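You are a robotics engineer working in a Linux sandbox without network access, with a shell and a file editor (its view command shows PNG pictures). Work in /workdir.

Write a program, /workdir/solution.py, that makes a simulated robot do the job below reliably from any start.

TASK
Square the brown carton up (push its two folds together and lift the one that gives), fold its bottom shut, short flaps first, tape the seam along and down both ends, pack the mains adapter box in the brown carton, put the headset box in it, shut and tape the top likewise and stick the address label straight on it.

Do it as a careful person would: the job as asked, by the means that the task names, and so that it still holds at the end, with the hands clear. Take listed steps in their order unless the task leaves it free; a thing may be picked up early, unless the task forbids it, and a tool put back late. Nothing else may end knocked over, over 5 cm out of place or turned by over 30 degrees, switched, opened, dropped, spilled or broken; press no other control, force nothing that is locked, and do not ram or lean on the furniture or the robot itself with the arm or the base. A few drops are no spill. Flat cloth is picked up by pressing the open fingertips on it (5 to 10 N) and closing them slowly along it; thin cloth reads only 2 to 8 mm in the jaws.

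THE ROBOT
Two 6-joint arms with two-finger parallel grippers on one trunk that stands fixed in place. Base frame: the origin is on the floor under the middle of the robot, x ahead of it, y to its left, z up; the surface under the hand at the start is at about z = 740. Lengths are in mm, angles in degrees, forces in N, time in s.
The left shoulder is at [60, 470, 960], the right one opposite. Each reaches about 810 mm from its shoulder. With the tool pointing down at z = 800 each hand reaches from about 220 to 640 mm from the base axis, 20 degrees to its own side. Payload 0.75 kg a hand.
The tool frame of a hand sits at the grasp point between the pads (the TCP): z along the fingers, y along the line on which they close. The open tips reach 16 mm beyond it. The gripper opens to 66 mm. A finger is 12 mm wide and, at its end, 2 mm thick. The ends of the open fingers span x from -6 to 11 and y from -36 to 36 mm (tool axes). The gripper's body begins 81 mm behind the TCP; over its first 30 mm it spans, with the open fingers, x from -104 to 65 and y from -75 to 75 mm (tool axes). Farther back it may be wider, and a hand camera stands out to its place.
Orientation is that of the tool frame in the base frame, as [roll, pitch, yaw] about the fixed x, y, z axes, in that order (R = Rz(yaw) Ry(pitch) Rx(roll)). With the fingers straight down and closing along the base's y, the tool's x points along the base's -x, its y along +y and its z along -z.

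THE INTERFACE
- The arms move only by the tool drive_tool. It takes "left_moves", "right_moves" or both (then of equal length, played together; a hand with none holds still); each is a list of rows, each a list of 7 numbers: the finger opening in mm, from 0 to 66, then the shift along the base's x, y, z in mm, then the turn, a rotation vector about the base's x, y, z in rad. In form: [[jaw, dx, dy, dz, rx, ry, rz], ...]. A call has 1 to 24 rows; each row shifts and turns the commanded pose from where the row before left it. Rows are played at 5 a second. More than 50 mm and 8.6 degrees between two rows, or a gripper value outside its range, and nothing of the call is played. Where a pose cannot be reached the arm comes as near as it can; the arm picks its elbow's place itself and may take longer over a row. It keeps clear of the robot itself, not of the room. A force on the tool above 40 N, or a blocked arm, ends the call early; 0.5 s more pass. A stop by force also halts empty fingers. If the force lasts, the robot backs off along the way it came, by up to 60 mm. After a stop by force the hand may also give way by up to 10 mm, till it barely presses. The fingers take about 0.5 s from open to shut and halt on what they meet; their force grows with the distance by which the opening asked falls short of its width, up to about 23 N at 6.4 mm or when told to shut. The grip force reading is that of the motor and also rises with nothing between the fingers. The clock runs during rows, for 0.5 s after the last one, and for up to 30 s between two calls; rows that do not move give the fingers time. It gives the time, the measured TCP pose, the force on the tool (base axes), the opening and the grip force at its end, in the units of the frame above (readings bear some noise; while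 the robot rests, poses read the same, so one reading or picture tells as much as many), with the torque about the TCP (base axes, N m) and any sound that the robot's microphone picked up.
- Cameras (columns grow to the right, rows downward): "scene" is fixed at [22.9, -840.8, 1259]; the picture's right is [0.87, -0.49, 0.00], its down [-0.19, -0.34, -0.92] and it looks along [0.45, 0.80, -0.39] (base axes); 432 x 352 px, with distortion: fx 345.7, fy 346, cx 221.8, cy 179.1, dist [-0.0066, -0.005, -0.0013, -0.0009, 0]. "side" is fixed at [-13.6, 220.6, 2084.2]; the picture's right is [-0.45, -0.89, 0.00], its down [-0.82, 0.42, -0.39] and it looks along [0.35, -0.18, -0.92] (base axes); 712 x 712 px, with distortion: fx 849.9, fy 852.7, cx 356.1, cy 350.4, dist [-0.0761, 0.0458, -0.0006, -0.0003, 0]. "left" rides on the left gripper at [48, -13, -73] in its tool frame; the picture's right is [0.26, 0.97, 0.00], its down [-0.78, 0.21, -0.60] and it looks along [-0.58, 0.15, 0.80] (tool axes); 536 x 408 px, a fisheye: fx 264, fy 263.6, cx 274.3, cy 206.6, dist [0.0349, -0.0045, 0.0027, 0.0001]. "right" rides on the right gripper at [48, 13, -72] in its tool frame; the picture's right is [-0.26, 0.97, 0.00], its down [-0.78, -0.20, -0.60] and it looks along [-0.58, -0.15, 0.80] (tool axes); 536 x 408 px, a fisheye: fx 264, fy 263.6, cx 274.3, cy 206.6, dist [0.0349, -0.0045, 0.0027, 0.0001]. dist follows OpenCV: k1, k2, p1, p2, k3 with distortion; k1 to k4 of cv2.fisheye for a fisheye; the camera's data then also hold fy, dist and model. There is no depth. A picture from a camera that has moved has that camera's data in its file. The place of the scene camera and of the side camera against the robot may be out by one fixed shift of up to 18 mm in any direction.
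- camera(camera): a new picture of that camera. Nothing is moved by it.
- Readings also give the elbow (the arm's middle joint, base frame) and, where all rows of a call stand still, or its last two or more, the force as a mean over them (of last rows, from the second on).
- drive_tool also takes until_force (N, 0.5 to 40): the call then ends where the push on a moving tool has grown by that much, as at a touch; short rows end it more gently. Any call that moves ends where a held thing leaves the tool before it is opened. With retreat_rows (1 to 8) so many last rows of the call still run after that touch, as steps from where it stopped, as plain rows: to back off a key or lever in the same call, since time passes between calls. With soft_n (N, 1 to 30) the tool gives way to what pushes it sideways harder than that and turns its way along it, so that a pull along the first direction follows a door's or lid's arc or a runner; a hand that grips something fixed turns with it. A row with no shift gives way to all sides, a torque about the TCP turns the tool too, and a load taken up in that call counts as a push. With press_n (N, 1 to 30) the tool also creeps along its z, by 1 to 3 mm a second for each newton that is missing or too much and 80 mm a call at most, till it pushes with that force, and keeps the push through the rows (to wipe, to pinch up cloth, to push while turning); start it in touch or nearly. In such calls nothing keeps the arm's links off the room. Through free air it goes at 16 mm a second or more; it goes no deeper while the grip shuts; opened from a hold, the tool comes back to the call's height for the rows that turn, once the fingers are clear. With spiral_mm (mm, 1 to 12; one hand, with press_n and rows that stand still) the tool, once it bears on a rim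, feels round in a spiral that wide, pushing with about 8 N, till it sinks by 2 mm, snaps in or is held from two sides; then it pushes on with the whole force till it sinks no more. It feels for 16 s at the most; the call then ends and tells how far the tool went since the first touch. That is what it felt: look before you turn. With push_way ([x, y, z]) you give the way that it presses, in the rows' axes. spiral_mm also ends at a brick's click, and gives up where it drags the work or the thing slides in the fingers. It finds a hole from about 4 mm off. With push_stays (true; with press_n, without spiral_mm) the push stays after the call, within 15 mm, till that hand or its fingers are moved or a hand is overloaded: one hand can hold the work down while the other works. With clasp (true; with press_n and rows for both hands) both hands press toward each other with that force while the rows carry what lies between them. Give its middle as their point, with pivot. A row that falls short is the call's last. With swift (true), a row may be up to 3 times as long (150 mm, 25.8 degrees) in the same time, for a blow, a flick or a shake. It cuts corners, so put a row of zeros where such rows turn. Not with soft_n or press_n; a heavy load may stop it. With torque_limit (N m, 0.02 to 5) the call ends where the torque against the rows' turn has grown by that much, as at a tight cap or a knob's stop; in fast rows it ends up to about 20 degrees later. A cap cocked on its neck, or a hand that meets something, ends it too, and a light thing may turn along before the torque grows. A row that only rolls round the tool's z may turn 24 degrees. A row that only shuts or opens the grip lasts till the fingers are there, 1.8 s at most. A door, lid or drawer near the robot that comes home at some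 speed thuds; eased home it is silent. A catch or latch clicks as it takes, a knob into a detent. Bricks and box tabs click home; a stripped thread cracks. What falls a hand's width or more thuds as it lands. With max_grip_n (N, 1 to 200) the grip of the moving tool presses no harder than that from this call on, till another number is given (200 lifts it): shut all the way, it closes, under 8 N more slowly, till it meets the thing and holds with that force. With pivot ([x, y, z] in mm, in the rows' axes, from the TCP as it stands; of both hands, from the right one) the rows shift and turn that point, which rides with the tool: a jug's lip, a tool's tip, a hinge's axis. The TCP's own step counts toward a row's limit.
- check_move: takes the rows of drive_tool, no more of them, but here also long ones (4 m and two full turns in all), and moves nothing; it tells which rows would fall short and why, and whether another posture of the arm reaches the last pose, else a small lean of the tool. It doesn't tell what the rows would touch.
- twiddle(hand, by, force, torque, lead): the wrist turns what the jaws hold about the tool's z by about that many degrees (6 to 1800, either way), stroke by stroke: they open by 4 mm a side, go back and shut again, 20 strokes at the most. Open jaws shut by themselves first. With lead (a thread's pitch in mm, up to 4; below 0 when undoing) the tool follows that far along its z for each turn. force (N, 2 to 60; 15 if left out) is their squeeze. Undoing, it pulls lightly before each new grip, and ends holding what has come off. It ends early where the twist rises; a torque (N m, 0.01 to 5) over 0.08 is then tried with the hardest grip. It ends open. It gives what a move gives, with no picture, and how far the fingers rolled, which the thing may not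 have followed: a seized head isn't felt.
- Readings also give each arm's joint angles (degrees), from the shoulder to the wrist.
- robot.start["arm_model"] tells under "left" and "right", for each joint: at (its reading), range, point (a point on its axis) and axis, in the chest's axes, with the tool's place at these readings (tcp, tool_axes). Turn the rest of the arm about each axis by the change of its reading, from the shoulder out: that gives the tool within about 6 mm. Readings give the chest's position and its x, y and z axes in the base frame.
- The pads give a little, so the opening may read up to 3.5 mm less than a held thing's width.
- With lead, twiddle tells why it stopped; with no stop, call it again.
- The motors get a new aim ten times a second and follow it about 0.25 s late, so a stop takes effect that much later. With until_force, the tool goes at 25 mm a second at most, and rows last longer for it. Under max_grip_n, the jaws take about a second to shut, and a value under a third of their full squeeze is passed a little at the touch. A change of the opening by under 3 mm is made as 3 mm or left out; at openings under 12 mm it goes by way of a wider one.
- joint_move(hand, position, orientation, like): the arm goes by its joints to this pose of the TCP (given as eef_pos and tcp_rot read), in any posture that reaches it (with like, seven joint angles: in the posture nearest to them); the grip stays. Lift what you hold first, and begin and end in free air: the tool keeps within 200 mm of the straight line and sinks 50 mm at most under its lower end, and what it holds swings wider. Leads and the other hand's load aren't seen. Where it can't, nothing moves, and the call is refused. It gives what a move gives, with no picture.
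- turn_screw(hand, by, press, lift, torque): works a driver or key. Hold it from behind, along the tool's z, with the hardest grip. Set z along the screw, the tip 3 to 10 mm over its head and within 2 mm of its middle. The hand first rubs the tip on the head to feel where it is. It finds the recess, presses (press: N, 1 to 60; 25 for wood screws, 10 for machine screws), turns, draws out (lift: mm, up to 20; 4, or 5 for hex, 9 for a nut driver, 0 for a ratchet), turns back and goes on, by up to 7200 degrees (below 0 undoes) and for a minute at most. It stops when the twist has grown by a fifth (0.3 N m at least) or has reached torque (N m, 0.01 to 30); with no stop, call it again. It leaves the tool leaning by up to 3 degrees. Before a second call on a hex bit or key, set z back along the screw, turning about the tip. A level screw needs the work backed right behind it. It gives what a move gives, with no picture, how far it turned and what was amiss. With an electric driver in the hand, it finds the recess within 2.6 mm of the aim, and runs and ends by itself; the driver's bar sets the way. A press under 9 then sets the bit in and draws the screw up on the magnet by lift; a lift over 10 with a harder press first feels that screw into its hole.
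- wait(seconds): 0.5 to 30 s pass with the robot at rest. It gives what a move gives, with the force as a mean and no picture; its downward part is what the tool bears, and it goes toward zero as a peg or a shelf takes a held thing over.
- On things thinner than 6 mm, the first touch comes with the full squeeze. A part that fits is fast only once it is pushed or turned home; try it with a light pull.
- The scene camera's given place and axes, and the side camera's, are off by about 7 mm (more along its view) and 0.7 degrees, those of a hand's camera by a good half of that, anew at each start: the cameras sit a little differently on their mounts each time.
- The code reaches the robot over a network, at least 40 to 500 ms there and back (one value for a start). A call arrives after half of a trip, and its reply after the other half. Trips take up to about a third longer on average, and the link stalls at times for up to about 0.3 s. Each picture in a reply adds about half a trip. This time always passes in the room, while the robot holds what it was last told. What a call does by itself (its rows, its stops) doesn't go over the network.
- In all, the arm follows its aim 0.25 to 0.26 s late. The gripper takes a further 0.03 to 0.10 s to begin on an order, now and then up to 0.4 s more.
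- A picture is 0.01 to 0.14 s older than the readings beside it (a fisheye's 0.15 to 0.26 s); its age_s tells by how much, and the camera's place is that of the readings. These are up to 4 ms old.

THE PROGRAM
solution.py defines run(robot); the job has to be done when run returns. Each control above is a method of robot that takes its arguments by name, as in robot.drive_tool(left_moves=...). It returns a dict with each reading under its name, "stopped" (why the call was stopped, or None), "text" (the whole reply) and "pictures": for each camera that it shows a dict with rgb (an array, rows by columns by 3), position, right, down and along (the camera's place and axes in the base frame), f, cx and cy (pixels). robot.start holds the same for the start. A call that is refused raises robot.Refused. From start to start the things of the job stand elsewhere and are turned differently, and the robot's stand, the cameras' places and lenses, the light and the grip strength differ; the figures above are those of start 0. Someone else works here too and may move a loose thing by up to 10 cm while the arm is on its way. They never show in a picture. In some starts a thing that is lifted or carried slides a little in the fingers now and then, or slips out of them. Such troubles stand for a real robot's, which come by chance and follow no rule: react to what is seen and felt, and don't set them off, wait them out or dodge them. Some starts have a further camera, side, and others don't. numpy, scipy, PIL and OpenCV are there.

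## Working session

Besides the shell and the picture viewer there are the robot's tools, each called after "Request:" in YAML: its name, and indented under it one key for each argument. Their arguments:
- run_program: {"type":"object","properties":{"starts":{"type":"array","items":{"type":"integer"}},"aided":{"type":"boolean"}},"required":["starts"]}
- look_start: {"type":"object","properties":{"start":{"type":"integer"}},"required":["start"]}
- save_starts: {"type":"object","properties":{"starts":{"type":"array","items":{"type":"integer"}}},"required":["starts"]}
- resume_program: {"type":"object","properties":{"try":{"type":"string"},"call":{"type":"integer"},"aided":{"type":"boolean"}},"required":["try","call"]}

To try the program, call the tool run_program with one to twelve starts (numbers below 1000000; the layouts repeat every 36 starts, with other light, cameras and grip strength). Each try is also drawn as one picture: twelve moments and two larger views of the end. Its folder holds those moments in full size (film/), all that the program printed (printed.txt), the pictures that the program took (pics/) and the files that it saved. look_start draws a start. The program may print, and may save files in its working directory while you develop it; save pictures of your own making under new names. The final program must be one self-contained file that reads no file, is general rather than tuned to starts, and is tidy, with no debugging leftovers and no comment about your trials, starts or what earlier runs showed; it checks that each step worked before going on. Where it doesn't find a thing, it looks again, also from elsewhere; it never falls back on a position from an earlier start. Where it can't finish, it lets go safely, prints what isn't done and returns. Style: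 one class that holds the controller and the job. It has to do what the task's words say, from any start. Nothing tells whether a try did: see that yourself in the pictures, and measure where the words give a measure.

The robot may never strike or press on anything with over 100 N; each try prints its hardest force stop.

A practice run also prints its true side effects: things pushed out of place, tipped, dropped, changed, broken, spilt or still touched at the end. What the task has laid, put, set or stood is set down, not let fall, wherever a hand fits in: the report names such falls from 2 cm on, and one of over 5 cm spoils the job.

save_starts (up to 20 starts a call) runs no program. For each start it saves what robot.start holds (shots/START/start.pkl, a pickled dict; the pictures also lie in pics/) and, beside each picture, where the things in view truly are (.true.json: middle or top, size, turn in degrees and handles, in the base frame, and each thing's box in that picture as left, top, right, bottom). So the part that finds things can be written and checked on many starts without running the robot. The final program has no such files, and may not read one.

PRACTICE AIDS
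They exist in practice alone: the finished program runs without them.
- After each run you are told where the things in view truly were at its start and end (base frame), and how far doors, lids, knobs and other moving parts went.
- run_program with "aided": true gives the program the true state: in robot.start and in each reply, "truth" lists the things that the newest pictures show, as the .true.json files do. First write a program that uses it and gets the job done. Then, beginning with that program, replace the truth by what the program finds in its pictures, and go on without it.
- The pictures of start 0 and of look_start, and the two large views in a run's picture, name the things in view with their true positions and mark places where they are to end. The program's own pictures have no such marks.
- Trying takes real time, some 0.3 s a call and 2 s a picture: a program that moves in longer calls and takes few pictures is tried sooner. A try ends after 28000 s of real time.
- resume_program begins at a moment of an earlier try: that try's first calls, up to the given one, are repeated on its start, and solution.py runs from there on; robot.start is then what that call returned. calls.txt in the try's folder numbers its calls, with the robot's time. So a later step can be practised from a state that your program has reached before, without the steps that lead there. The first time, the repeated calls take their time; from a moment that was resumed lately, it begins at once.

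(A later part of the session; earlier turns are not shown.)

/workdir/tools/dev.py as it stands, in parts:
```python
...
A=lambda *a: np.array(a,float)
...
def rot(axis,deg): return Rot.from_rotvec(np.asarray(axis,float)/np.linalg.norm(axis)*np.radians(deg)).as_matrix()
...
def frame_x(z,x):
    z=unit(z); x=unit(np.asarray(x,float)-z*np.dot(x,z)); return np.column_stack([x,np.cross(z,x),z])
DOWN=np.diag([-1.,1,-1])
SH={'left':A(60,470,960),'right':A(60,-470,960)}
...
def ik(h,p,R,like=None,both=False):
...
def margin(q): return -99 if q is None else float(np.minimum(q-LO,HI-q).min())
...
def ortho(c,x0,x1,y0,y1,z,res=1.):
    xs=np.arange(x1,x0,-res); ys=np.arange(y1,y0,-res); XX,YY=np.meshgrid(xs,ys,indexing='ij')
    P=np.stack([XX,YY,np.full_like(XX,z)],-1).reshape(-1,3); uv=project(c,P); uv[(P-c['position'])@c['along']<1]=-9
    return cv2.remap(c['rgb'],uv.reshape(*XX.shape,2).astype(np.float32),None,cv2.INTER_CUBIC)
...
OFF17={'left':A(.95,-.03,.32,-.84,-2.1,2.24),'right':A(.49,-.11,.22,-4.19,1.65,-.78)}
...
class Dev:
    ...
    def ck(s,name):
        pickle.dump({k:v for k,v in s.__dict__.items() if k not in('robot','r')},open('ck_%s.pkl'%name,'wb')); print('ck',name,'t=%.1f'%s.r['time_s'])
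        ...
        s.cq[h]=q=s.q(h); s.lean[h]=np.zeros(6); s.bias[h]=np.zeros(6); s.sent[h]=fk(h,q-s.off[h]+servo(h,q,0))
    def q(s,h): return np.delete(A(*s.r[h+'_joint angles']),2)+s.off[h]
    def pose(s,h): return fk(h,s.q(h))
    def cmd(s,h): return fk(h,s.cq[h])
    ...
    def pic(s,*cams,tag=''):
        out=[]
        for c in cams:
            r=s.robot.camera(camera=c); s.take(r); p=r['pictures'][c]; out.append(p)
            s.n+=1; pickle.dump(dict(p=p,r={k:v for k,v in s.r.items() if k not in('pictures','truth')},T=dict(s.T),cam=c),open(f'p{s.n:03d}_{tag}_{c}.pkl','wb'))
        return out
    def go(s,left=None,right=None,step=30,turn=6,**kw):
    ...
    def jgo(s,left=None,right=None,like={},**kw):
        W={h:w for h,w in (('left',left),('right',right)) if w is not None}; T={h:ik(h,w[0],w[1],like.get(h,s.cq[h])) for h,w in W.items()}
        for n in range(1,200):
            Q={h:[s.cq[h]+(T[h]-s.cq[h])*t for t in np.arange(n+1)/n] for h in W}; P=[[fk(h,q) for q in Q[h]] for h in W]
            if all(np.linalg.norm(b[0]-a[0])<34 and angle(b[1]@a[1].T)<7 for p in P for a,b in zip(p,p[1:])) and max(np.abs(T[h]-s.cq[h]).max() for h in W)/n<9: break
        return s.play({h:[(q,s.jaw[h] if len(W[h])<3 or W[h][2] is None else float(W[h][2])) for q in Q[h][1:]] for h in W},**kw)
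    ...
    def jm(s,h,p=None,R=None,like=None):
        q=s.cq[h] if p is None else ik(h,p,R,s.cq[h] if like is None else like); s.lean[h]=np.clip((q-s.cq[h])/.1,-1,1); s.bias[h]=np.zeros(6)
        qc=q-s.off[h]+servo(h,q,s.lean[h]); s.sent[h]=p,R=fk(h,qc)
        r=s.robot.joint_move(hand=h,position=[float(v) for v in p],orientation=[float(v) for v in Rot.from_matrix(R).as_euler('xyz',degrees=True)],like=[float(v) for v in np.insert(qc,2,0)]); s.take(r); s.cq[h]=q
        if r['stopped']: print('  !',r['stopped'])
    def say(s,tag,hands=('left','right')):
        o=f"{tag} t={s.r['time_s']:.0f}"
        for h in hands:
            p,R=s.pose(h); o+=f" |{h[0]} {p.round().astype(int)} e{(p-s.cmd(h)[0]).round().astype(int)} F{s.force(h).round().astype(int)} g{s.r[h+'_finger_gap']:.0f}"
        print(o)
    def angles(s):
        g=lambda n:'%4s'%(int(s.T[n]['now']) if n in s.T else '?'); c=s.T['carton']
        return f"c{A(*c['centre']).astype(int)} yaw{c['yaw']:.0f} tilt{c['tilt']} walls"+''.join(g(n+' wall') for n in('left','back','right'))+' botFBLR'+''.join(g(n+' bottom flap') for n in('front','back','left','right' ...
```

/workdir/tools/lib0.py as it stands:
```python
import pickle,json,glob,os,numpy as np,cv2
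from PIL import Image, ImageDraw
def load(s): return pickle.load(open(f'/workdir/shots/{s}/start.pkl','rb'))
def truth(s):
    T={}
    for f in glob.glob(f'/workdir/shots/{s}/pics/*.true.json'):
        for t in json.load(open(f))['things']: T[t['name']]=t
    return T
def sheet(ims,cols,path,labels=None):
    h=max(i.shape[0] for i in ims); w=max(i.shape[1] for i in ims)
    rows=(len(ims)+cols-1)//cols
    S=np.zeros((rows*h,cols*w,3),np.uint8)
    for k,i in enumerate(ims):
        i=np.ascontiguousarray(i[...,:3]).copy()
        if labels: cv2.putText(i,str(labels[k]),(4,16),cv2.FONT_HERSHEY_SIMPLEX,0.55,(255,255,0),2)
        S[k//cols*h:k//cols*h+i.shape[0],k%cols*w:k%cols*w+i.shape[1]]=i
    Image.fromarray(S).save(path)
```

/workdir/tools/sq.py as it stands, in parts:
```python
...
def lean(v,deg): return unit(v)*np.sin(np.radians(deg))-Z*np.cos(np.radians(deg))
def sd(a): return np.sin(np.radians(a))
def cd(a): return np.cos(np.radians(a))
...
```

View /workdir/view/a.png

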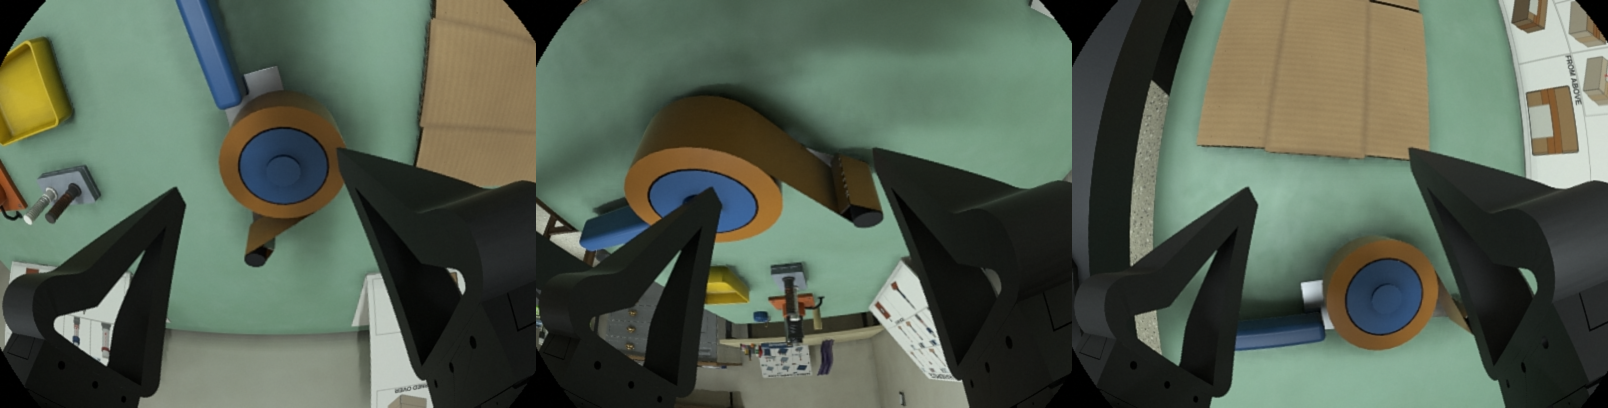

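```bash
cd /workdir; python3 - <<'E'
import sys,glob; sys.path.insert(0,'/workdir/tools')
from dev import *
from lib0 import *
ims=[]
for f in sorted(glob.glob('/workdir/runs/004*/p*right.pkl'))[:4]:
    D=pickle.load(open(f,'rb')); print(f); ims.append(cv2.resize(D['p']['rgb'],None,fx=1.4,fy=1.4,interpolation=cv2.INTER_CUBIC))
sheet(ims,2,'/workdir/view/b.png',None)
for s in range(36):
    T={t['name']:t for t in truth(s)} if not isinstance(truth(s),dict) else truth(s)
    g=[t for n,t in T.items() if 'tape gun' in n]
    print(s,g[0]['name'][:6] if g else None,g[0]['centre'][:2] if g else '',g[0]['yaw'] if g else '',end=' | ')
E
```

```text
/workdir/runs/004_start24/p001_gun_right.pkl
/workdir/runs/004_start24/p002_gun_right.pkl
/workdir/runs/004_start24/p003_gun_right.pkl
/workdir/runs/004_start24/p004_hand_right.pkl
0 None   | 1 None   | 2 blue t [404.0, -627.0] -10.0 | 3 blue t [590.0, -476.0] -6.0 | 4 None   | 5 None   | 6 None   | 7 None   | 8 None   | 9 blue t [509.0, -589.0] 8.0 | 10 None   | 11 None   | 12 blue t [457.0, -643.0] -6.0 | 13 None   | 14 blue t [392.0, -618.0] -15.0 | 15 None   | 16 blue t [453.0, -348.0] 14.0 | 17 blue t [400.0, -411.0] 10.0 | 18 None   | 19 None   | 20 None   | 21 None   | 22 blue t [492.0, -560.0] 24.0 | 23 None   | 24 None   | 25 blue t [463.0, -541.0] 20.0 | 26 None   | 27 None   | 28 None   | 29 None   | 30 None   | 31 None   | 32 None   | 33 None   | 34 None   | 35 None   | 
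```

View /workdir/view/b.png

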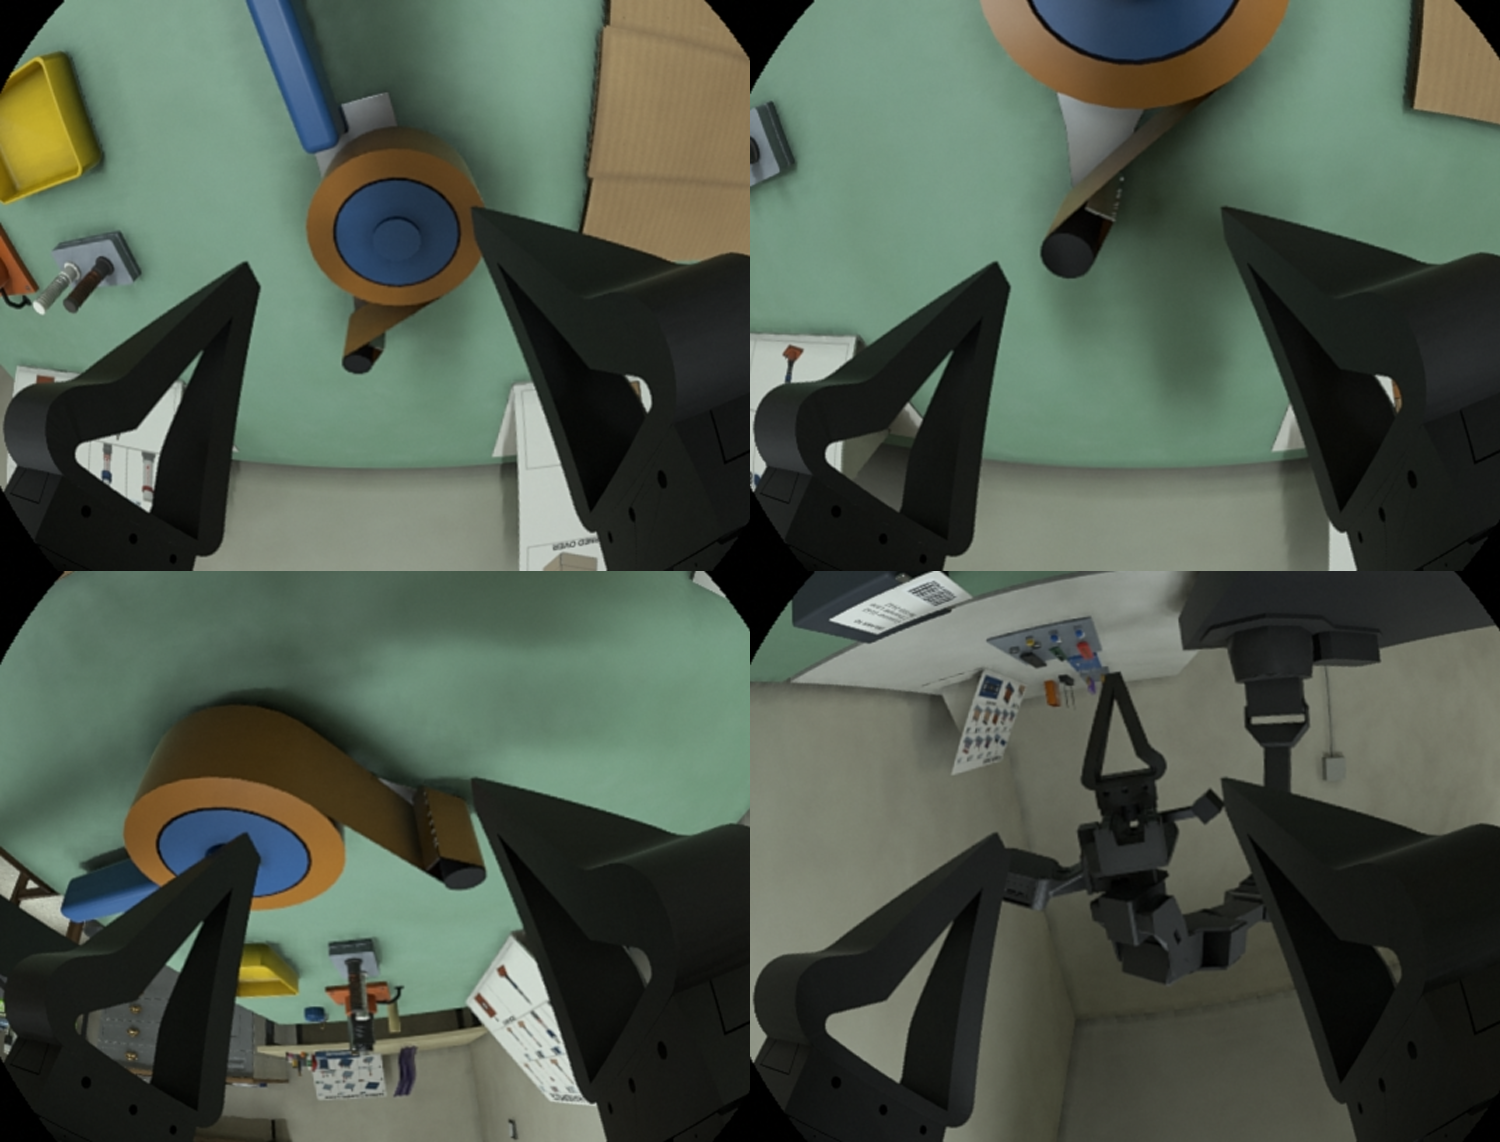

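```bash
cd /workdir; cat tools/lib0.py; python3 - <<'E'
import sys,glob; sys.path.insert(0,'/workdir/tools')
from dev import *
from lib0 import *
for s in range(36):
    T=truth(s); f=lambda n:('%4d %4d %4d'%(*T[n]['centre'][:2],T[n]['yaw']) if n in T else ' '*14)
    g=[n for n in T if 'tape gun' in n]
    print('%2d'%s,'C',f('brown carton'),'A',f('mains adapter box'),'H',f('headset box'),'F',f('label feeder'),'G',f(g[0]) if g else '')
E
```

```text
import pickle,json,glob,os,numpy as np,cv2
from PIL import Image, ImageDraw
def load(s): return pickle.load(open(f'/workdir/shots/{s}/start.pkl','rb'))
def truth(s):
    T={}
    for f in glob.glob(f'/workdir/shots/{s}/pics/*.true.json'):
        for t in json.load(open(f))['things']: T[t['name']]=t
    return T
def sheet(ims,cols,path,labels=None):
    h=max(i.shape[0] for i in ims); w=max(i.shape[1] for i in ims)
    rows=(len(ims)+cols-1)//cols
    S=np.zeros((rows*h,cols*w,3),np.uint8)
    for k,i in enumerate(ims):
        i=np.ascontiguousarray(i[...,:3]).copy()
        if labels: cv2.putText(i,str(labels[k]),(4,16),cv2.FONT_HERSHEY_SIMPLEX,0.55,(255,255,0),2)
        S[k//cols*h:k//cols*h+i.shape[0],k%cols*w:k%cols*w+i.shape[1]]=i
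    Image.fromarray(S).save(path)
 0 C  471  -62  -88 A  308  115   91 H  404  240  153 F  608  146  -76 G 
 1 C  390  -88  -81 A  279  239   77 H  273  106   67 F  507  205  -90 G 
 2 C  318 -258  -81 A  375   17  -13 H  279  167  136 F  521   60 -108 G  404 -627  -10
 3 C  470  -78  -99 A  380  133   77 H  471  111 -105 F  642  129 -128 G  590 -476   -6
 4 C  366  -37  -67 A  305  196   89 H  404  156   -2 F  613  215  -55 G 
 5 C  431    9 -100 A  254  137   49 H  270  258  178 F  563  214  -76 G 
 6 C  446  -60  -84 A  309  222 -129 H  339  109   15 F  495  145 -108 G 
 7 C  414 -141  -81 A  332   82  -77 H  430  125    1 F  577  101 -121 G 
 8 C  305  -71  -88 A  255  135  106 H  452  126   28 F  414  300  -79 G 
 9 C  492 -193  -80 A  487    9  175 H  435  109 -176 F  604  135  -78 G  509 -589    8
10 C  371 -170  -86 A  349   14 -141 H  493  169  -84 F  546   22  -64 G 
11 C  458  -62 -104 A  365  193  -94 H  477  166   45 F  639   97 -123 G 
12 C  469 -239  -99 A  393   15   46 H  401  141    1 F  554  108  -96 G  457 -643   -6
13 C  355 -171  -92 A  336   41  -72 H  371  210 -148 F  540  173 -112 G 
14 C  335 -228 -102 A  387  124  -84 H  270   43  168 F  519  -28 -104 G  392 -618  -15
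15 C  351 -134  -69 A  376  217  -15 H  350  107 -146 F  573  127  -60 G 
16 C  309   21  -74 A  241  276   84 H  364  251  112 F  568  183  -74 G  453 -348   14
17 C  366    0  -90 A  370  208 -178 H  370  327  116 F  507  255  -90 G  400 -411   10
18 C  424  -53  -64 A  366  177 -180 H  507  167   37 F  654  213 -101 G 
19 C  366 -126  -68 A  405   94 -174 H  366  239  146 F                G 
20 C  362 -131  -86 A  243  174   81 H  343  129  -30 F                G 
21 C  332 -115  -52 A  267  100   13 H  315  214  143 F  471  220 -109 G 
22 C  394 -227  -75 A  349  101  153 H  454  -26 -113 F                G  492 -560   24
23 C  365 -171  -50 A  310   62   65 H  433   92   99 F  573   20  -88 G 
24 C  366  -50  -90 A  244  263  -97 H  380  165 -121 F  507  205  -90 G 
25 C  374 -126  -56 A  226  116  -83 H  355  128    9 F  570   67  -80 G  463 -541   20
26 C  436  -56  -97 A  345  187   34 H  481  133   69 F                G 
27 C  396  -15  -82 A  246  330 -160 H  283  209   56 F  508  283  -71 G 
28 C  421 -200  -86 A  409  -12   81 H  397  155 -116 F                G 
29 C  404  -92  -70 A  327  132  145 H  354  252 -149 F  618  124  -85 G 
30 C  366  -50  -90 A  263  121  -93 H  363  271  125 F  507  205  -90 G 
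31 C  470  -58  -83 A  414  166  102 H  563  151   61 F  716  253  -77 G 
32 C  475  -34 -136 A  359  309  146 H  400  183  143 F  546  248  -74 G 
33 C  402 -127  -80 A  415   92  134 H  352  218   -8 F  619   50  -83 G 
34 C  447 -136  -59 A  443  196  169 H  371   87  -49 F  665   76 -106 G 
35 C  280  -78  -63 A  240  166  102 H  332  241  -96 F  452  226  -81 G 
```

```bash
cd /workdir; cat > tools/gun.py <<'E'
from sq import *
ROLLER=A(141,-51,0)
def gunR(t,g):
    u=-(t*cd(g)+Z*sd(g)); w=np.cross(Z,t); return np.column_stack([u,np.cross(w,u),w])
def grasp(beta,u=-45,depth=2):
    return A(u,-14,-depth),frame_x(A(sd(beta),0,-cd(beta)),-X)
def gunpose(p,t,g,G,jaw=0):
    R=gunR(t,g); return (p+R@(G[0]-ROLLER),R@G[1],jaw)
BODY=np.array([(x,y,z) for x,y in((-110,0),(65,0),(0,75),(0,-75)) for z in(-75,-120)]+[(0,0,16),(0,0,-200)],float)
E
python3 - <<'E'
import sys; sys.path.insert(0,'/workdir/tools')
from gun import *
for al in (90,105,120,135):
  for be in (-20,0,15,30):
    t=rot(Z,al)@X; G=grasp(be); out=''
    for c in ((330,-110),(430,-110),(330,-200),(430,-200)):
        D=0;m5=999;M=999;zl=999; Qs=[]
        for top in (920,845):
            q=None
            for a,z,g in [(-122,-55,85),(-122,0,85),(-100,12,80),(-50,12,65),(0,12,50),(60,12,35),(110,12,25),(122,0,25),(122,-55,25),(122,-55,50)]:
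                p,R,_=gunpose(A(*c,top+z)+a*t,t,g,G); D=max(D,np.linalg.norm(p-200*R[:,2]-SH['right'])); q1=ik('right',p,R,q)
                if q1 is None: M=-99; continue
                q=q1; Qs.append(q); M=min(M,margin(q)); m5=min(m5,abs(q[4])); B=p+BODY@R.T; k=B[:,0]<190
                if k.any(): zl=min(zl,B[k,2].min())
        out+=' | D%3d m%3d q5 %2d z%3d'%(D,M,m5,zl)
    print(al,be,out)
E
```

```text
90 -20  | D585 m -2 q5 66 z873 | D608 m-99 q5 54 z999 | D497 m 12 q5 70 z873 | D524 m 11 q5 60 z999
90 0  | D643 m-99 q5 74 z956 | D661 m-99 q5 58 z999 | D554 m  9 q5 63 z902 | D575 m  3 q5 46 z999
90 15  | D692 m-99 q5 66 z903 | D711 m-99 q5 50 z999 | D604 m -3 q5 57 z870 | D625 m-99 q5 36 z999
90 30  | D741 m-99 q5 56 z943 | D760 m-99 q5 43 z999 | D653 m-99 q5 47 z929 | D675 m-99 q5 31 z999
105 -20  | D525 m 11 q5 61 z816 | D541 m  8 q5 51 z999 | D437 m  8 q5 66 z816 | D456 m -3 q5 57 z999
105 0  | D578 m  3 q5 49 z834 | D588 m  0 q5 38 z902 | D489 m 13 q5 31 z834 | D501 m  1 q5 31 z902
105 15  | D628 m-99 q5 40 z898 | D636 m-99 q5 24 z995 | D539 m 15 q5 21 z842 | D549 m  7 q5  9 z924
105 30  | D678 m-99 q5 34 z912 | D687 m-99 q5 22 z999 | D590 m  6 q5 19 z850 | D600 m  3 q5  9 z944
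120 -20  | D459 m  0 q5 58 z816 | D470 m -3 q5 50 z873 | D371 m  3 q5 63 z816 | D385 m  0 q5 57 z873
120 0  | D505 m  4 q5 32 z834 | D507 m -1 q5 28 z834 | D417 m -2 q5 25 z834 | D419 m  8 q5 31 z834
120 15  | D554 m 12 q5 11 z842 | D552 m -3 q5  5 z847 | D466 m 12 q5  3 z842 | D464 m 15 q5  7 z847
120 30  | D605 m  0 q5 11 z850 | D603 m -4 q5  4 z859 | D517 m 13 q5  8 z850 | D515 m 11 q5  6 z859
135 -20  | D389 m -2 q5 57 z816 | D398 m  0 q5 52 z816 | D302 m -4 q5 62 z816 | D354 m -1 q5 59 z816
135 0  | D425 m  7 q5 30 z834 | D422 m -1 q5 28 z834 | D338 m -2 q5 27 z834 | D363 m  0 q5 33 z834
135 15  | D471 m  7 q5  5 z842 | D462 m 27 q5  9 z842 | D385 m 29 q5 11 z842 | D389 m  7 q5  8 z842
135 30  | D522 m -1 q5  5 z850 | D510 m 23 q5 11 z850 | D437 m 22 q5 16 z850 | D427 m  0 q5  6 z850
```

```bash
cd /workdir
python3 - <<'E'
import sys,glob; sys.path.insert(0,'/workdir/tools')
from dev import *
from lib0 import *
ims=[];S=[2,9,12,14,22,28,31,32,35]
for s in S:
    p=load(s)['pictures']['side']; im=ortho(p,120,820,-800,500,740,2.6).copy()
    for x in range(200,801,100): cv2.line(im,(0,int((820-x)/2.6)),(6,int((820-x)/2.6)),(255,255,0),1); cv2.putText(im,str(x),(6,int((820-x)/2.6)+4),0,.3,(255,255,0))
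    for y in range(-700,500,100): cv2.putText(im,str(y//100),(int((500-y)/2.6)-4,265),0,.35,(255,255,0))
    cv2.circle(im,(int(30/2.6),int(760/2.6)),int(600/2.6),(255,0,0),1); cv2.circle(im,(int(970/2.6),int(760/2.6)),int(600/2.6),(0,0,255),1)
    ims.append(im)
sheet(ims,3,'view/a.png',S)
E
```

```text
(no output)
```

View /workdir/view/a.png

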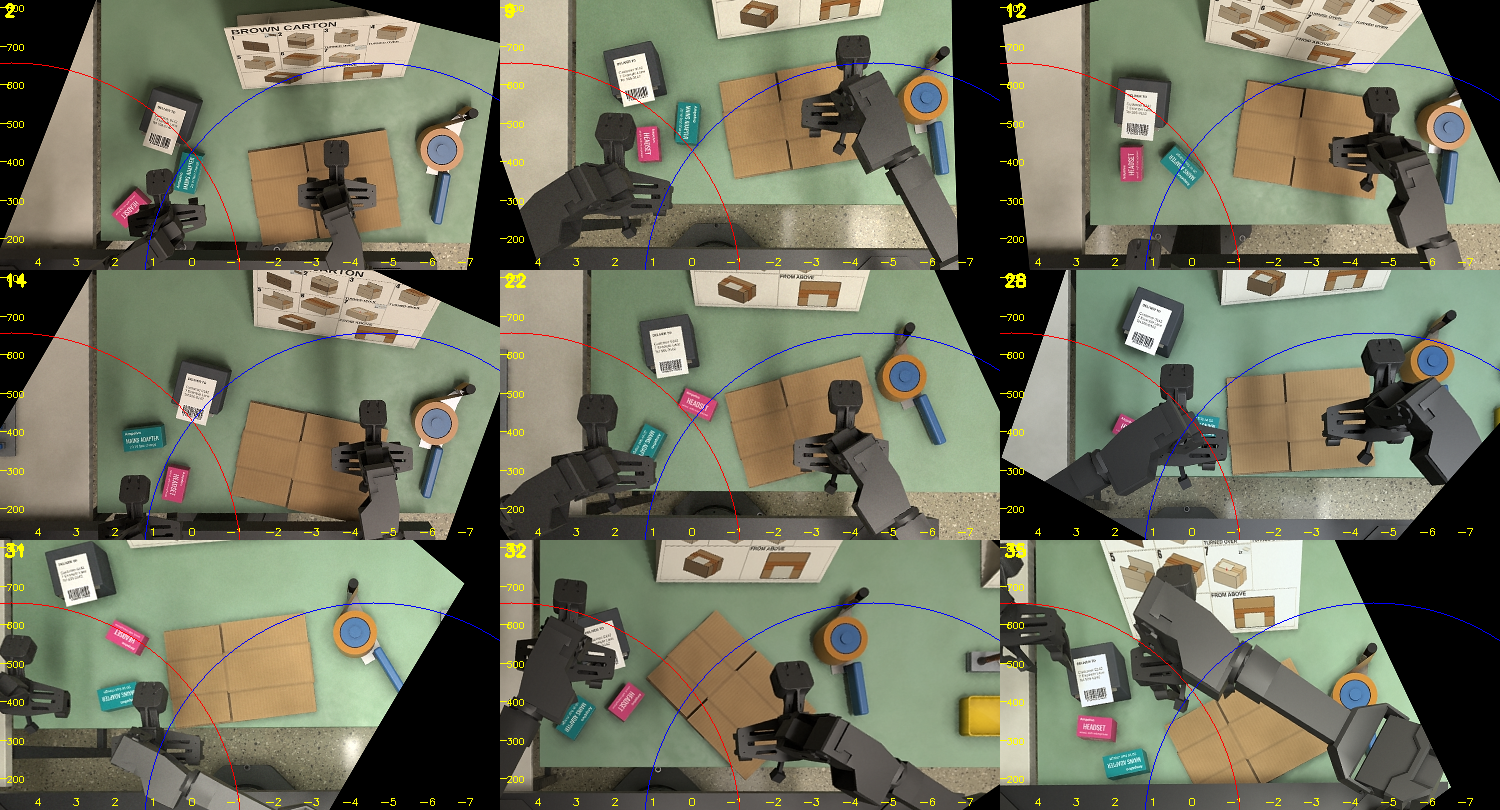

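```bash
cd /workdir
cat > tools/job.py <<'E'
from gun import *
SIDE={'left':-1,'right':1}
class Job(Dev):
    work=A(390,-70,0); az=-60
    def see(s,tag=''):
        s.pic('side','scene',tag=tag); f,b=C(s,'carton'),C(s,'back wall'); s.c=(f+b)/2; s.c[2]+=50
        yaw=s.T['carton']['yaw']; s.th=s.T['left wall']['now']; s.ang=(yaw+180)%180-180
        s.e=rot(Z,s.ang)@X; s.n_=rot(Z,90)@s.e; print(tag,s.angles())
    def P(s,a,b,z): return s.c+a*s.e+b*s.n_+z*Z
    def both(s,f,W,**kw): return s.go(**{h:[f(h,*w) for w in W] for h in SH},**kw)
    def rest(s,*hs):
        s.jgo(**{h:(A(300,-SIDE[h]*(260 if h=='left' else 340),1040),rot(Z,SIDE[h]*45)@DOWN,66) for h in hs},like={h:A(0,0,90,0,80,0) for h in hs})
    def square(s):
        s.see('lozenge')
        def pinch(h,c,az,th,up=0,jaw=None):
            g=SIDE[h]; e=rot(Z,az)@X; dl=rot(Z,az+th)@X; R=frame_x(lean(dl,30 if h=='left' else 0),-dl)
            return tip(A(c[0],c[1],959)+g*(108*e-35*dl)-R[:,2]*up,R,jaw)
        p=(s.c,s.ang,s.th); w=s.work
        s.jgo(**{h:pinch(h,*p,90,44) for h in SH}); s.both(pinch,[p+(45,)]); s.both(pinch,[p],step=10); s.say('in'); s.both(pinch,[p+(0,0)]*3)
        s.both(pinch,[((s.c+w)/2,-90,50),(w,-90,90),(w+15*Y,-90,130)],turn=5); s.say('over'); print(s.angles())
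        s.both(pinch,[(w,-80,100),(w,s.az-4,72)],turn=5); print(s.angles())
        s.both(pinch,[(w,s.az-4,72,0,40)]*2+[(w,s.az-4,72,70)]); s.see('open'); s.ck('open')
    def short_flaps(s):
        def push(h,a,z,f=0):
            g=SIDE[h]; dl=rot(Z,s.th+(90-s.th)*f)@s.e; R=frame_x(lean(-g*s.e+(.5*s.n_ if g>0 else 0),35),-s.n_)
            return tip(s.P(g*(108-a),0,z),R,0)
        s.jgo(**{h:push(h,-25,115) for h in SH}); s.both(push,[(-25,55)])
        s.both(push,[(55*sd(p),55*cd(p)) for p in range(0,91,15)]+[(50,-15)],step=8); s.say('short'); print(s.angles())
        s.both(push,[(45,20),(30,60),(0,110)]); s.see('short'); s.ck('short')
    def long_flaps(s):
        e,n=s.e,s.n_
        def hold(z,jaw=60,a=55):
            R=rot(e,20)@frame_x(lean(-e,35),-n); y=R[:,1]*np.sign(R[:,1]@-e)
            return tip(s.P(-a,12,z)-y*(jaw/2+1),R,jaw)
        Rl=frame_x(lean(e,48),-e); Rr=frame_x(lean(-e+.6*n,48),e)
        far=lambda ph,r=62,a=-30:tip(s.P(a,76-r*sd(ph),4+r*cd(ph)),Rl,0)
        near=lambda ph,r=62,a=-5:tip(s.P(a,-76+r*sd(ph),4+r*cd(ph)),Rr,0)
        s.jgo(left=far(-8,110,-120)); s.jgo(right=hold(125,66)); s.go(right=hold(45,66,60)); s.go(right=[hold(25,64),hold(10),hold(-10)],step=8); print(s.angles())
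        s.go(left=[far(-15,62,-120),far(-15)]); s.go(left=[far(p) for p in (0,15,30,45,60,75)],step=8); s.say('far'); print(s.angles())
        s.go(right=[(hold(20)[0]-8*n,None),(hold(120,66)[0]-15*n,None)],step=15); print(s.angles())
        s.go(left=[far(90),far(105,65)],step=8); s.say('far90'); print(s.angles())
        s.go(right=(hold(130)[0]+70*e,None)); s.jgo(right=near(-20,120,40)); s.go(right=near(-20)); s.go(right=[near(p) for p in range(0,106,15)],step=8); s.say('near90'); print(s.angles()); s.pic('side')
        s.go(left=[far(70),far(45),far(30,75),far(10,120,-100)],right=[near(70),near(45),near(30,75),near(10,120,70)],step=12); s.see('long'); s.ck('long')
E
cat > solution.py <<'E'
import sys; sys.path.insert(0,'/workdir/tools')
from job import *
def run(robot):
    d=Job(robot,OFF17)
    for h in SH: d.jm(h,d.cmd(h)[0]+40*Z,d.cmd(h)[1])
    d.square(); d.short_flaps(); d.long_flaps()
E
cat > tools/dry.py <<'E'
"""dry run of solution.py: ideal robot; the carton is assumed to be where the job means it to be."""
import sys,runpy,os,pickle,tempfile; sys.path.insert(0,'/workdir/tools')
import dev, job, numpy as np
from dev import *
os.chdir(tempfile.mkdtemp())
st=pickle.load(open('/workdir/shots/17/start.pkl','rb')); st['truth']=[]
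class R:
    start=st; Refused=RuntimeError
    def __getattr__(s,n): return lambda **k:{**st,'stopped':None}
Dev.q=lambda s,h: s.cq[h] if h in s.cq else np.delete(A(*s.r[h+'_joint angles']),2)+s.off[h]
Dev.pic=lambda s,*a,**k:None
Dev.angles=lambda s:''
def see(s,tag=''):
    if tag=='lozenge': s.c=s.work+A(-20,-20,916); s.ang=-90; s.th=17
    else: s.c=s.work+A(0,0,getattr(s,'top',916)); s.ang=s.az; s.th=65 if tag=='open' else 88
    s.e=rot(Z,s.ang)@X; s.n_=rot(Z,90)@s.e
job.Job.see=see
out=sys.stdout; sys.stdout=open(os.devnull,'w')
old=Dev.play
def play(s,Q,**k):
    for h in Q:
        for q,_ in Q[h]: lo.setdefault(h,[]).append(q)
    return old(s,Q,**k)
Dev.play=play
for x in (sys.argv[1:] or [390]):
    lo={}; job.Job.work=A(float(x),-70,0)
    try: runpy.run_path('/workdir/solution.py')['run'](R())
    except Exception as e:
        import traceback; tb=traceback.extract_tb(e.__traceback__); print('FAIL',[(f.name,f.lineno) for f in tb if 'solution' in f.filename or 'job.py' in f.filename],repr(e)[:200],file=out)
    for h in lo: print(x,h,np.min(lo[h],0).round(),np.max(lo[h],0).round(),file=out)
E
python3 tools/dry.py 320 390 455
```

```text
320 left [ 20.  -4.  65. -31.   9. -26.] [ 76.  31. 117.  22.  92. 107.]
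320 right [  26.  -23.   59.   -4.   33. -144.] [ 63.  30. 130.  73.  94. 125.]
390 left [ 20.   4.  51. -30.  12. -43.] [ 69.  40. 107.  34.  94.  98.]
390 right [  22.  -12.   58.   -4.   40. -141.] [ 62.  31. 121.  65.  95. 118.]
455 left [ 19.   6.  19. -31.  19. -49.] [ 62.  57.  94.  37. 104.  86.]
455 right [  19.   -1.   43.   -4.   46. -137.] [ 62.  37. 109.  59. 103. 112.]
```

Request:
resume_program:
  try: "024_start17"
  call: 22
  aided: true

```text
start 17: the program crashed; ended at 83 s after 19 calls; force stops 0; side effects: none; picture: runs/037_start17/film.png
truly, at the start (base frame, mm): brown carton middle [366.0, 0.0, 742.0], turned -90.0 degrees; mains adapter box middle [370.0, 208.0, 758.0], turned -178.0 degrees; brown carton inside top [321.0, 0.0, 818.0], turned -90.0 degrees; headset box middle [370.0, 327.0, 756.0], turned 116.0 degrees; address label middle [481.0, 255.0, 815.0], turned -90.0 degrees; brown carton front bottom flap middle [277.0, 0.0, 742.0], turned to 0.0 degrees (shut 90.0, open 0.0); brown carton left bottom flap middle [281.0, 35.0, 748.0], turned to 0.0 degrees (shut 90.0, open 0.0); brown carton left wall middle [366.0, 35.0, 748.0], turned to 2.0 degrees (shut 90.0, open 0.0); brown carton back bottom flap middle [277.0, -150.0, 751.0], turned to 0.0 degrees (shut 90.0, open 0.0); brown carton back wall middle [366.0, -150.0, 751.0], turned to 178.0 degrees (shut 90.0, open 0.0); brown carton left top flap middle [451.0, 35.0, 748.0], turned to 0.0 degrees (shut 90.0, open 0.0); brown carton front top flap middle [455.0, 0.0, 742.0], turned to 0.0 degrees (shut 90.0, open 0.0); brown carton back top flap middle [455.0, -150.0, 751.0], turned to 0.0 degrees (shut 90.0, open 0.0); label feeder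 middle [507.0, 255.0, 777.0], turned -90.0 degrees; blue tape gun middle [400.0, -411.0, 769.0], turned 10.0 degrees
truly, at the end (base frame, mm): brown carton middle [343.0, -97.0, 866.0], turned 7.0 degrees; mains adapter box middle [367.0, 221.0, 758.0], turned -178.0 degrees; brown carton inside top [333.0, -21.0, 911.0], turned 7.0 degrees; headset box middle [370.0, 327.0, 756.0], turned 116.0 degrees; address label middle [481.0, 255.0, 815.0], turned -90.0 degrees; brown carton right bottom flap middle [505.0, -30.0, 951.0], turned to 1.1 degrees (shut 90.0, open 0.0); brown carton left bottom flap middle [286.0, -56.0, 951.0], turned to 1.3 degrees (shut 90.0, open 0.0); brown carton back bottom flap middle [449.0, 12.0, 955.0], turned to -0.8 degrees (shut 90.0, open 0.0); brown carton front bottom flap middle [343.0, -98.0, 955.0], turned to -0.8 degrees (shut 90.0, open 0.0); brown carton right wall middle [506.0, -30.0, 866.0], turned to 37.3 degrees (shut 90.0, open 0.0); brown carton left wall middle [285.0, -55.0, 866.0], turned to 37.3 degrees (shut 90.0, open 0.0); brown carton back wall middle [449.0, 12.0, 866.0], turned to 142.7 degrees (shut 90.0, open 0.0); brown carton right top flap middle [507.0, -31.0, 782.0], turned to -1.2 degrees (shut 90.0, open 0.0); brown carton left top flap middle [285.0, -55.0, 782.0], turned to 0.0 degrees (shut 90.0, open 0.0); brown carton back top flap middle [449.0, 12.0, 778.0], turned to -0.6 degrees (shut 90.0, open 0.0); brown carton front top flap middle [342.0, -97.0, 778.0], turned to 1.1 degrees (shut 90.0, open 0.0)
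truly, parts that move: brown carton front bottom flap turns from 90 (shut) to 0 (open) degrees: 0 at the start, -6.4 to 5.9 on the way, -0.8 at the end; brown carton left bottom flap turns from 90 (shut) to 0 (open) degrees: 0 at the start, -10.7 to 1.4 on the way, 1.3 at the end; brown carton left wall turns from 90 (shut) to 0 (open) degrees: 2 at the start, 2 to 104.1 on the way, 37.3 at the end; brown carton back bottom flap turns from 90 (shut) to 0 (open) degrees: 0 at the start, -1.8 to 0 on the way, -0.8 at the end; brown carton back wall turns from 90 (shut) to 0 (open) degrees: 178 at the start, 75.9 to 178 on the way, 142.7 at the end; brown carton left top flap turns from 90 (shut) to 0 (open) degrees: 0 at the start, 0 to 0 on the way, 0 at the end; brown carton front top flap turns from 90 (shut) to 0 (open) degrees: 0 at the start, -1.7 to 1.3 on the way, 1.1 at the end; brown carton back top flap turns from 90 (shut) to 0 (open) degrees: 0 at the start, -2.6 to 4.8 on the way, -0.6 at the end
lozenge c[375  17 866] yaw-93 tilt90 walls  16 163  16 botFBLR   0   0   0   0 top   0   ?   0   0
in t=57 |l [ 418   22 1009] e[10  1 34] F[-5 11 17] g44 |r [ 380 -132  976] e[-2  3  1] F[ 1 -1  3] g44
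over t=64 |l [409  69 975] e[-5 -4  0] F[-7 10 -1] g0 |r [ 371 -186  976] e[ 4 -3  1] F[-4 -4 -2] g2
c[320 -86 868] yaw-68 tilt91 walls 104  75 104 botFBLR  -6  -1  -1   1 top   1   0   0  -1
c[317 -76 867] yaw-49 tilt90 walls  60 119  60 botFBLR  -1  -1 -10   0 top   1   0   0  -1
open c[318 -70 866] yaw-42 tilt90 walls  63 116  63 botFBLR  -1  -1  -1  -1 top   1   0   0  -1
ck open t=69.8
short t=80 |l [345   1 929] e[ 3 -7 15] F[ 1 -3 12] g0 |r [438 -86 914] e[ 0  0 -1] F[1 1 3] g0
c[320 -75 866] yaw4 tilt90 walls  22 157  22 botFBLR  -1   0   1   1 top   1  -2   0  -1
short c[343 -97 866] yaw7 tilt90 walls  37 142  37 botFBLR   0   0   1   1 top   1   0   0  -1
ck short t=81.6
Traceback (most recent call last):
  File "solution.py", line 6, in run
    d.square(); d.short_flaps(); d.long_flaps()
                                 ~~~~~~~~~~~~^^
  File "/workdir/tools/job.py", line 38, in long_flaps
    s.jgo(left=far(-8,110,-120)); s.jgo(right=hold(125,66)); s.go(right=hold(45,66,60)); s.go(right=[hold(25,64),hold(10),hold(-10)],step=8); print(s.angles())
    ~~~~~^^^^^^^^^^^^^^^^^^^^^^^
  File "/workdir/tools/dev.py", line 123, in jgo
    Q={h:[s.cq[h]+(T[h]-s.cq[h])*t for t in np.arange(n+1)/n] for h in W}; P=[[fk(h,q) for q in Q[h]] for h in W]
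                   ~~~~^~~~~~~~
TypeError: unsupported operand type(s) for -: 'NoneType' and 'float'
```

```bash
cd /workdir; python3 - <<'E'
s=open('tools/job.py').read()
s=s.replace("""        def pinch(h,c,az,th,up=0,jaw=None):
            g=SIDE[h]; e=rot(Z,az)@X; dl=rot(Z,az+th)@X; R=frame_x(lean(dl,30 if h=='left' else 0),-dl)
            return tip(A(c[0],c[1],959)+g*(108*e-35*dl)-R[:,2]*up,R,jaw)
        p=(s.c,s.ang,s.th); w=s.work
        s.jgo(**{h:pinch(h,*p,90,44) for h in SH}); s.both(pinch,[p+(45,)]); s.both(pinch,[p],step=10); s.say('in'); s.both(pinch,[p+(0,0)]*3)
""","""        def pinch(h,c,az,th,up=0,jaw=None,out=0):
            g=SIDE[h]; e=rot(Z,az)@X; dl=rot(Z,az+th)@X; R=frame_x(lean(dl,30 if h=='left' else 0),-dl)
            return tip(A(c[0],c[1],959)+g*(110*e-(55 if g<0 else 42)*dl+out*np.cross(dl,Z))-R[:,2]*up,R,jaw)
        p=(s.c,s.ang,s.th); w=s.work
        s.jgo(**{h:pinch(h,*p,90,44,8) for h in SH}); s.both(pinch,[p+(45,44,8)]); s.both(pinch,[p+(0,44,8)],step=10); s.say('in'); s.both(pinch,[p+(0,20,2)]+[p+(0,0)]*3)
""")
s=s.replace("(w+15*Y,-90,130)","(w+15*Y,-95,140)")
s=s.replace("""            g=SIDE[h]; dl=rot(Z,s.th+(90-s.th)*f)@s.e; R=frame_x(lean(-g*s.e+(.5*s.n_ if g>0 else 0),35),-s.n_)
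            return tip(s.P(g*(108-a),0,z),R,0)
""","""            g=SIDE[h]; dl=rot(Z,s.th+(88-s.th)*np.clip(a/25,0,1))@s.e; m=np.cross(dl,Z); R=frame_x(lean(-g*m,35),-dl); R=rot(m,20*(g>0))@R
            return tip(s.P(g*110,0,z)+g*(22*dl-a*m),R,0)
""")
open('tools/job.py','w').write(s)
E
python3 tools/dry.py 320 390 455
```

```text
320 left [ 20.  -4.  65. -31.   9. -26.] [ 74.  32. 117.  23.  93. 108.]
320 right [  28.  -23.   60.   -4.   33. -144.] [ 63.  30. 130.  73.  94. 127.]
390 left [ 20.   4.  48. -30.  12. -43.] [ 66.  41. 107.  34.  96.  99.]
390 right [  23.  -12.   59.   -4.   40. -141.] [ 62.  31. 121.  65.  95. 119.]
FAIL [('run', 6), ('square', 20), ('both', 10)] RuntimeError('left unreachable wp2 t0.89 [500.9  90.9 975.4] q=None from [ 51.2  57.   18.5 -30.5 100.6  79.4]')
455 left [ 19.   6.  47.   0.  63. -29.] [48. 42. 82. 14. 89. 14.]
455 right [40. 22. 57. -4. 82. 66.] [ 62.  31.  75.   0. 100. 113.]
```

Request:
resume_program:
  try: "024_start17"
  call: 22
  aided: true

```text
start 17: the program crashed; ended at 83 s after 20 calls; force stops 0; side effects: none; picture: runs/038_start17/film.png
truly, at the start (base frame, mm): brown carton middle [366.0, 0.0, 742.0], turned -90.0 degrees; mains adapter box middle [370.0, 208.0, 758.0], turned -178.0 degrees; brown carton inside top [321.0, 0.0, 818.0], turned -90.0 degrees; headset box middle [370.0, 327.0, 756.0], turned 116.0 degrees; address label middle [481.0, 255.0, 815.0], turned -90.0 degrees; brown carton front bottom flap middle [277.0, 0.0, 742.0], turned to 0.0 degrees (shut 90.0, open 0.0); brown carton left bottom flap middle [281.0, 35.0, 748.0], turned to 0.0 degrees (shut 90.0, open 0.0); brown carton left wall middle [366.0, 35.0, 748.0], turned to 2.0 degrees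 (shut 90.0, open 0.0); brown carton back bottom flap middle [277.0, -150.0, 751.0], turned to 0.0 degrees (shut 90.0, open 0.0); brown carton back wall middle [366.0, -150.0, 751.0], turned to 178.0 degrees (shut 90.0, open 0.0); brown carton left top flap middle [451.0, 35.0, 748.0], turned to 0.0 degrees (shut 90.0, open 0.0); brown carton front top flap middle [455.0, 0.0, 742.0], turned to 0.0 degrees (shut 90.0, open 0.0); brown carton back top flap middle [455.0, -150.0, 751.0], turned to 0.0 degrees (shut 90.0, open 0.0); label feeder middle [507.0, 255.0, 777.0], turned -90.0 degrees; blue tape gun middle [400.0, -411.0, 769.0], turned 10.0 degrees
truly, at the end (base frame, mm): brown carton middle [311.0, -135.0, 866.0], turned 5.0 degrees; mains adapter box middle [367.0, 221.0, 758.0], turned -178.0 degrees; brown carton inside top [305.0, -59.0, 911.0], turned 5.0 degrees; headset box middle [370.0, 327.0, 756.0], turned 116.0 degrees; address label middle [481.0, 255.0, 815.0], turned -90.0 degrees; brown carton back bottom flap middle [378.0, 2.0, 955.0], turned to 0.1 degrees (shut 90.0, open 0.0); brown carton right bottom flap middle [455.0, -58.0, 951.0], turned to 1.4 degrees (shut 90.0, open 0.0); brown carton left bottom flap middle [234.0, -75.0, 951.0], turned to 1.0 degrees (shut 90.0, open 0.0); brown carton front bottom flap middle [311.0, -136.0, 955.0], turned to -0.9 degrees (shut 90.0, open 0.0); brown carton back wall middle [378.0, 2.0, 866.0], turned to 121.6 degrees (shut 90.0, open 0.0); brown carton right wall middle [456.0, -58.0, 866.0], turned to 58.4 degrees (shut 90.0, open 0.0); brown carton left wall middle [233.0, -75.0, 866.0], turned to 58.4 degrees (shut 90.0, open 0.0); brown carton back top flap middle [378.0, 3.0, 778.0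], turned to -0.7 degrees (shut 90.0, open 0.0); brown carton right top flap middle [456.0, -58.0, 782.0], turned to 0.1 degrees (shut 90.0, open 0.0); brown carton left top flap middle [233.0, -75.0, 782.0], turned to 0.0 degrees (shut 90.0, open 0.0); brown carton front top flap middle [311.0, -135.0, 778.0], turned to 0.5 degrees (shut 90.0, open 0.0)
truly, parts that move: brown carton front bottom flap turns from 90 (shut) to 0 (open) degrees: 0 at the start, -1.6 to 0.5 on the way, -0.9 at the end; brown carton left bottom flap turns from 90 (shut) to 0 (open) degrees: 0 at the start, -0.1 to 1.1 on the way, 1 at the end; brown carton left wall turns from 90 (shut) to 0 (open) degrees: 2 at the start, 2 to 132.9 on the way, 58.4 at the end; brown carton back bottom flap turns from 90 (shut) to 0 (open) degrees: 0 at the start, -0.4 to 0.1 on the way, 0.1 at the end; brown carton back wall turns from 90 (shut) to 0 (open) degrees: 178 at the start, 47.1 to 178 on the way, 121.6 at the end; brown carton left top flap turns from 90 (shut) to 0 (open) degrees: 0 at the start, 0 to 0 on the way, 0 at the end; brown carton front top flap turns from 90 (shut) to 0 (open) degrees: 0 at the start, 0 to 0.5 on the way, 0.5 at the end; brown carton back top flap turns from 90 (shut) to 0 (open) degrees: 0 at the start, -0.8 to 0.7 on the way, -0.7 at the end
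lozenge c[375  17 866] yaw-93 tilt90 walls  16 163  16 botFBLR   0   0   0   0 top   0   ?   0   0
in t=57 |l [422   6 977] e[1 0 1] F[-6  7 -1] g44 |r [ 371 -130  976] e[-2  2  1] F[1 0 3] g44
over t=65 |l [435  91 974] e[-1  0 -1] F[-9 13  1] g2 |r [ 361 -197  975] e[ 6 -6  0] F[6 3 0] g2
c[ 338 -103  869] yaw-90 tilt90 walls 132  47 132 botFBLR  -1   0   0   1 top   0   0   0   0
c[318 -79 868] yaw-61 tilt90 walls  69 110  69 botFBLR  -1   0   0   0 top   0   0   0   0
open c[318 -79 866] yaw-61 tilt90 walls  69 110  69 botFBLR  -1   0   0   0 top   0   0   0   0
ck open t=69.6
short t=79 |l [341 -16 913] e[-2 -2 -1] F[0 0 3] g0 |r [ 450 -119  915] e[ 2 -2  0] F[2 1 4] g0
c[ 311 -127  866] yaw4 tilt90 walls  36 143  36 botFBLR  -1   0   1   1 top   0   0   0   0
short c[ 311 -135  866] yaw5 tilt90 walls  58 121  58 botFBLR   0   0   1   1 top   0   0   0   0
ck short t=81.9
Traceback (most recent call last):
  File "solution.py", line 6, in run
    d.square(); d.short_flaps(); d.long_flaps()
                                 ~~~~~~~~~~~~^^
  File "/workdir/tools/job.py", line 38, in long_flaps
    s.jgo(left=far(-8,110,-120)); s.jgo(right=hold(125,66)); s.go(right=hold(45,66,60)); s.go(right=[hold(25,64),hold(10),hold(-10)],step=8); print(s.angles())
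    ~~~~~^^^^^^^^^^^^^^^^^^^^^^^
  File "/workdir/tools/dev.py", line 123, in jgo
    Q={h:[s.cq[h]+(T[h]-s.cq[h])*t for t in np.arange(n+1)/n] for h in W}; P=[[fk(h,q) for q in Q[h]] for h in W]
                   ~~~~^~~~~~~~
TypeError: unsupported operand type(s) for -: 'NoneType' and 'float'
```

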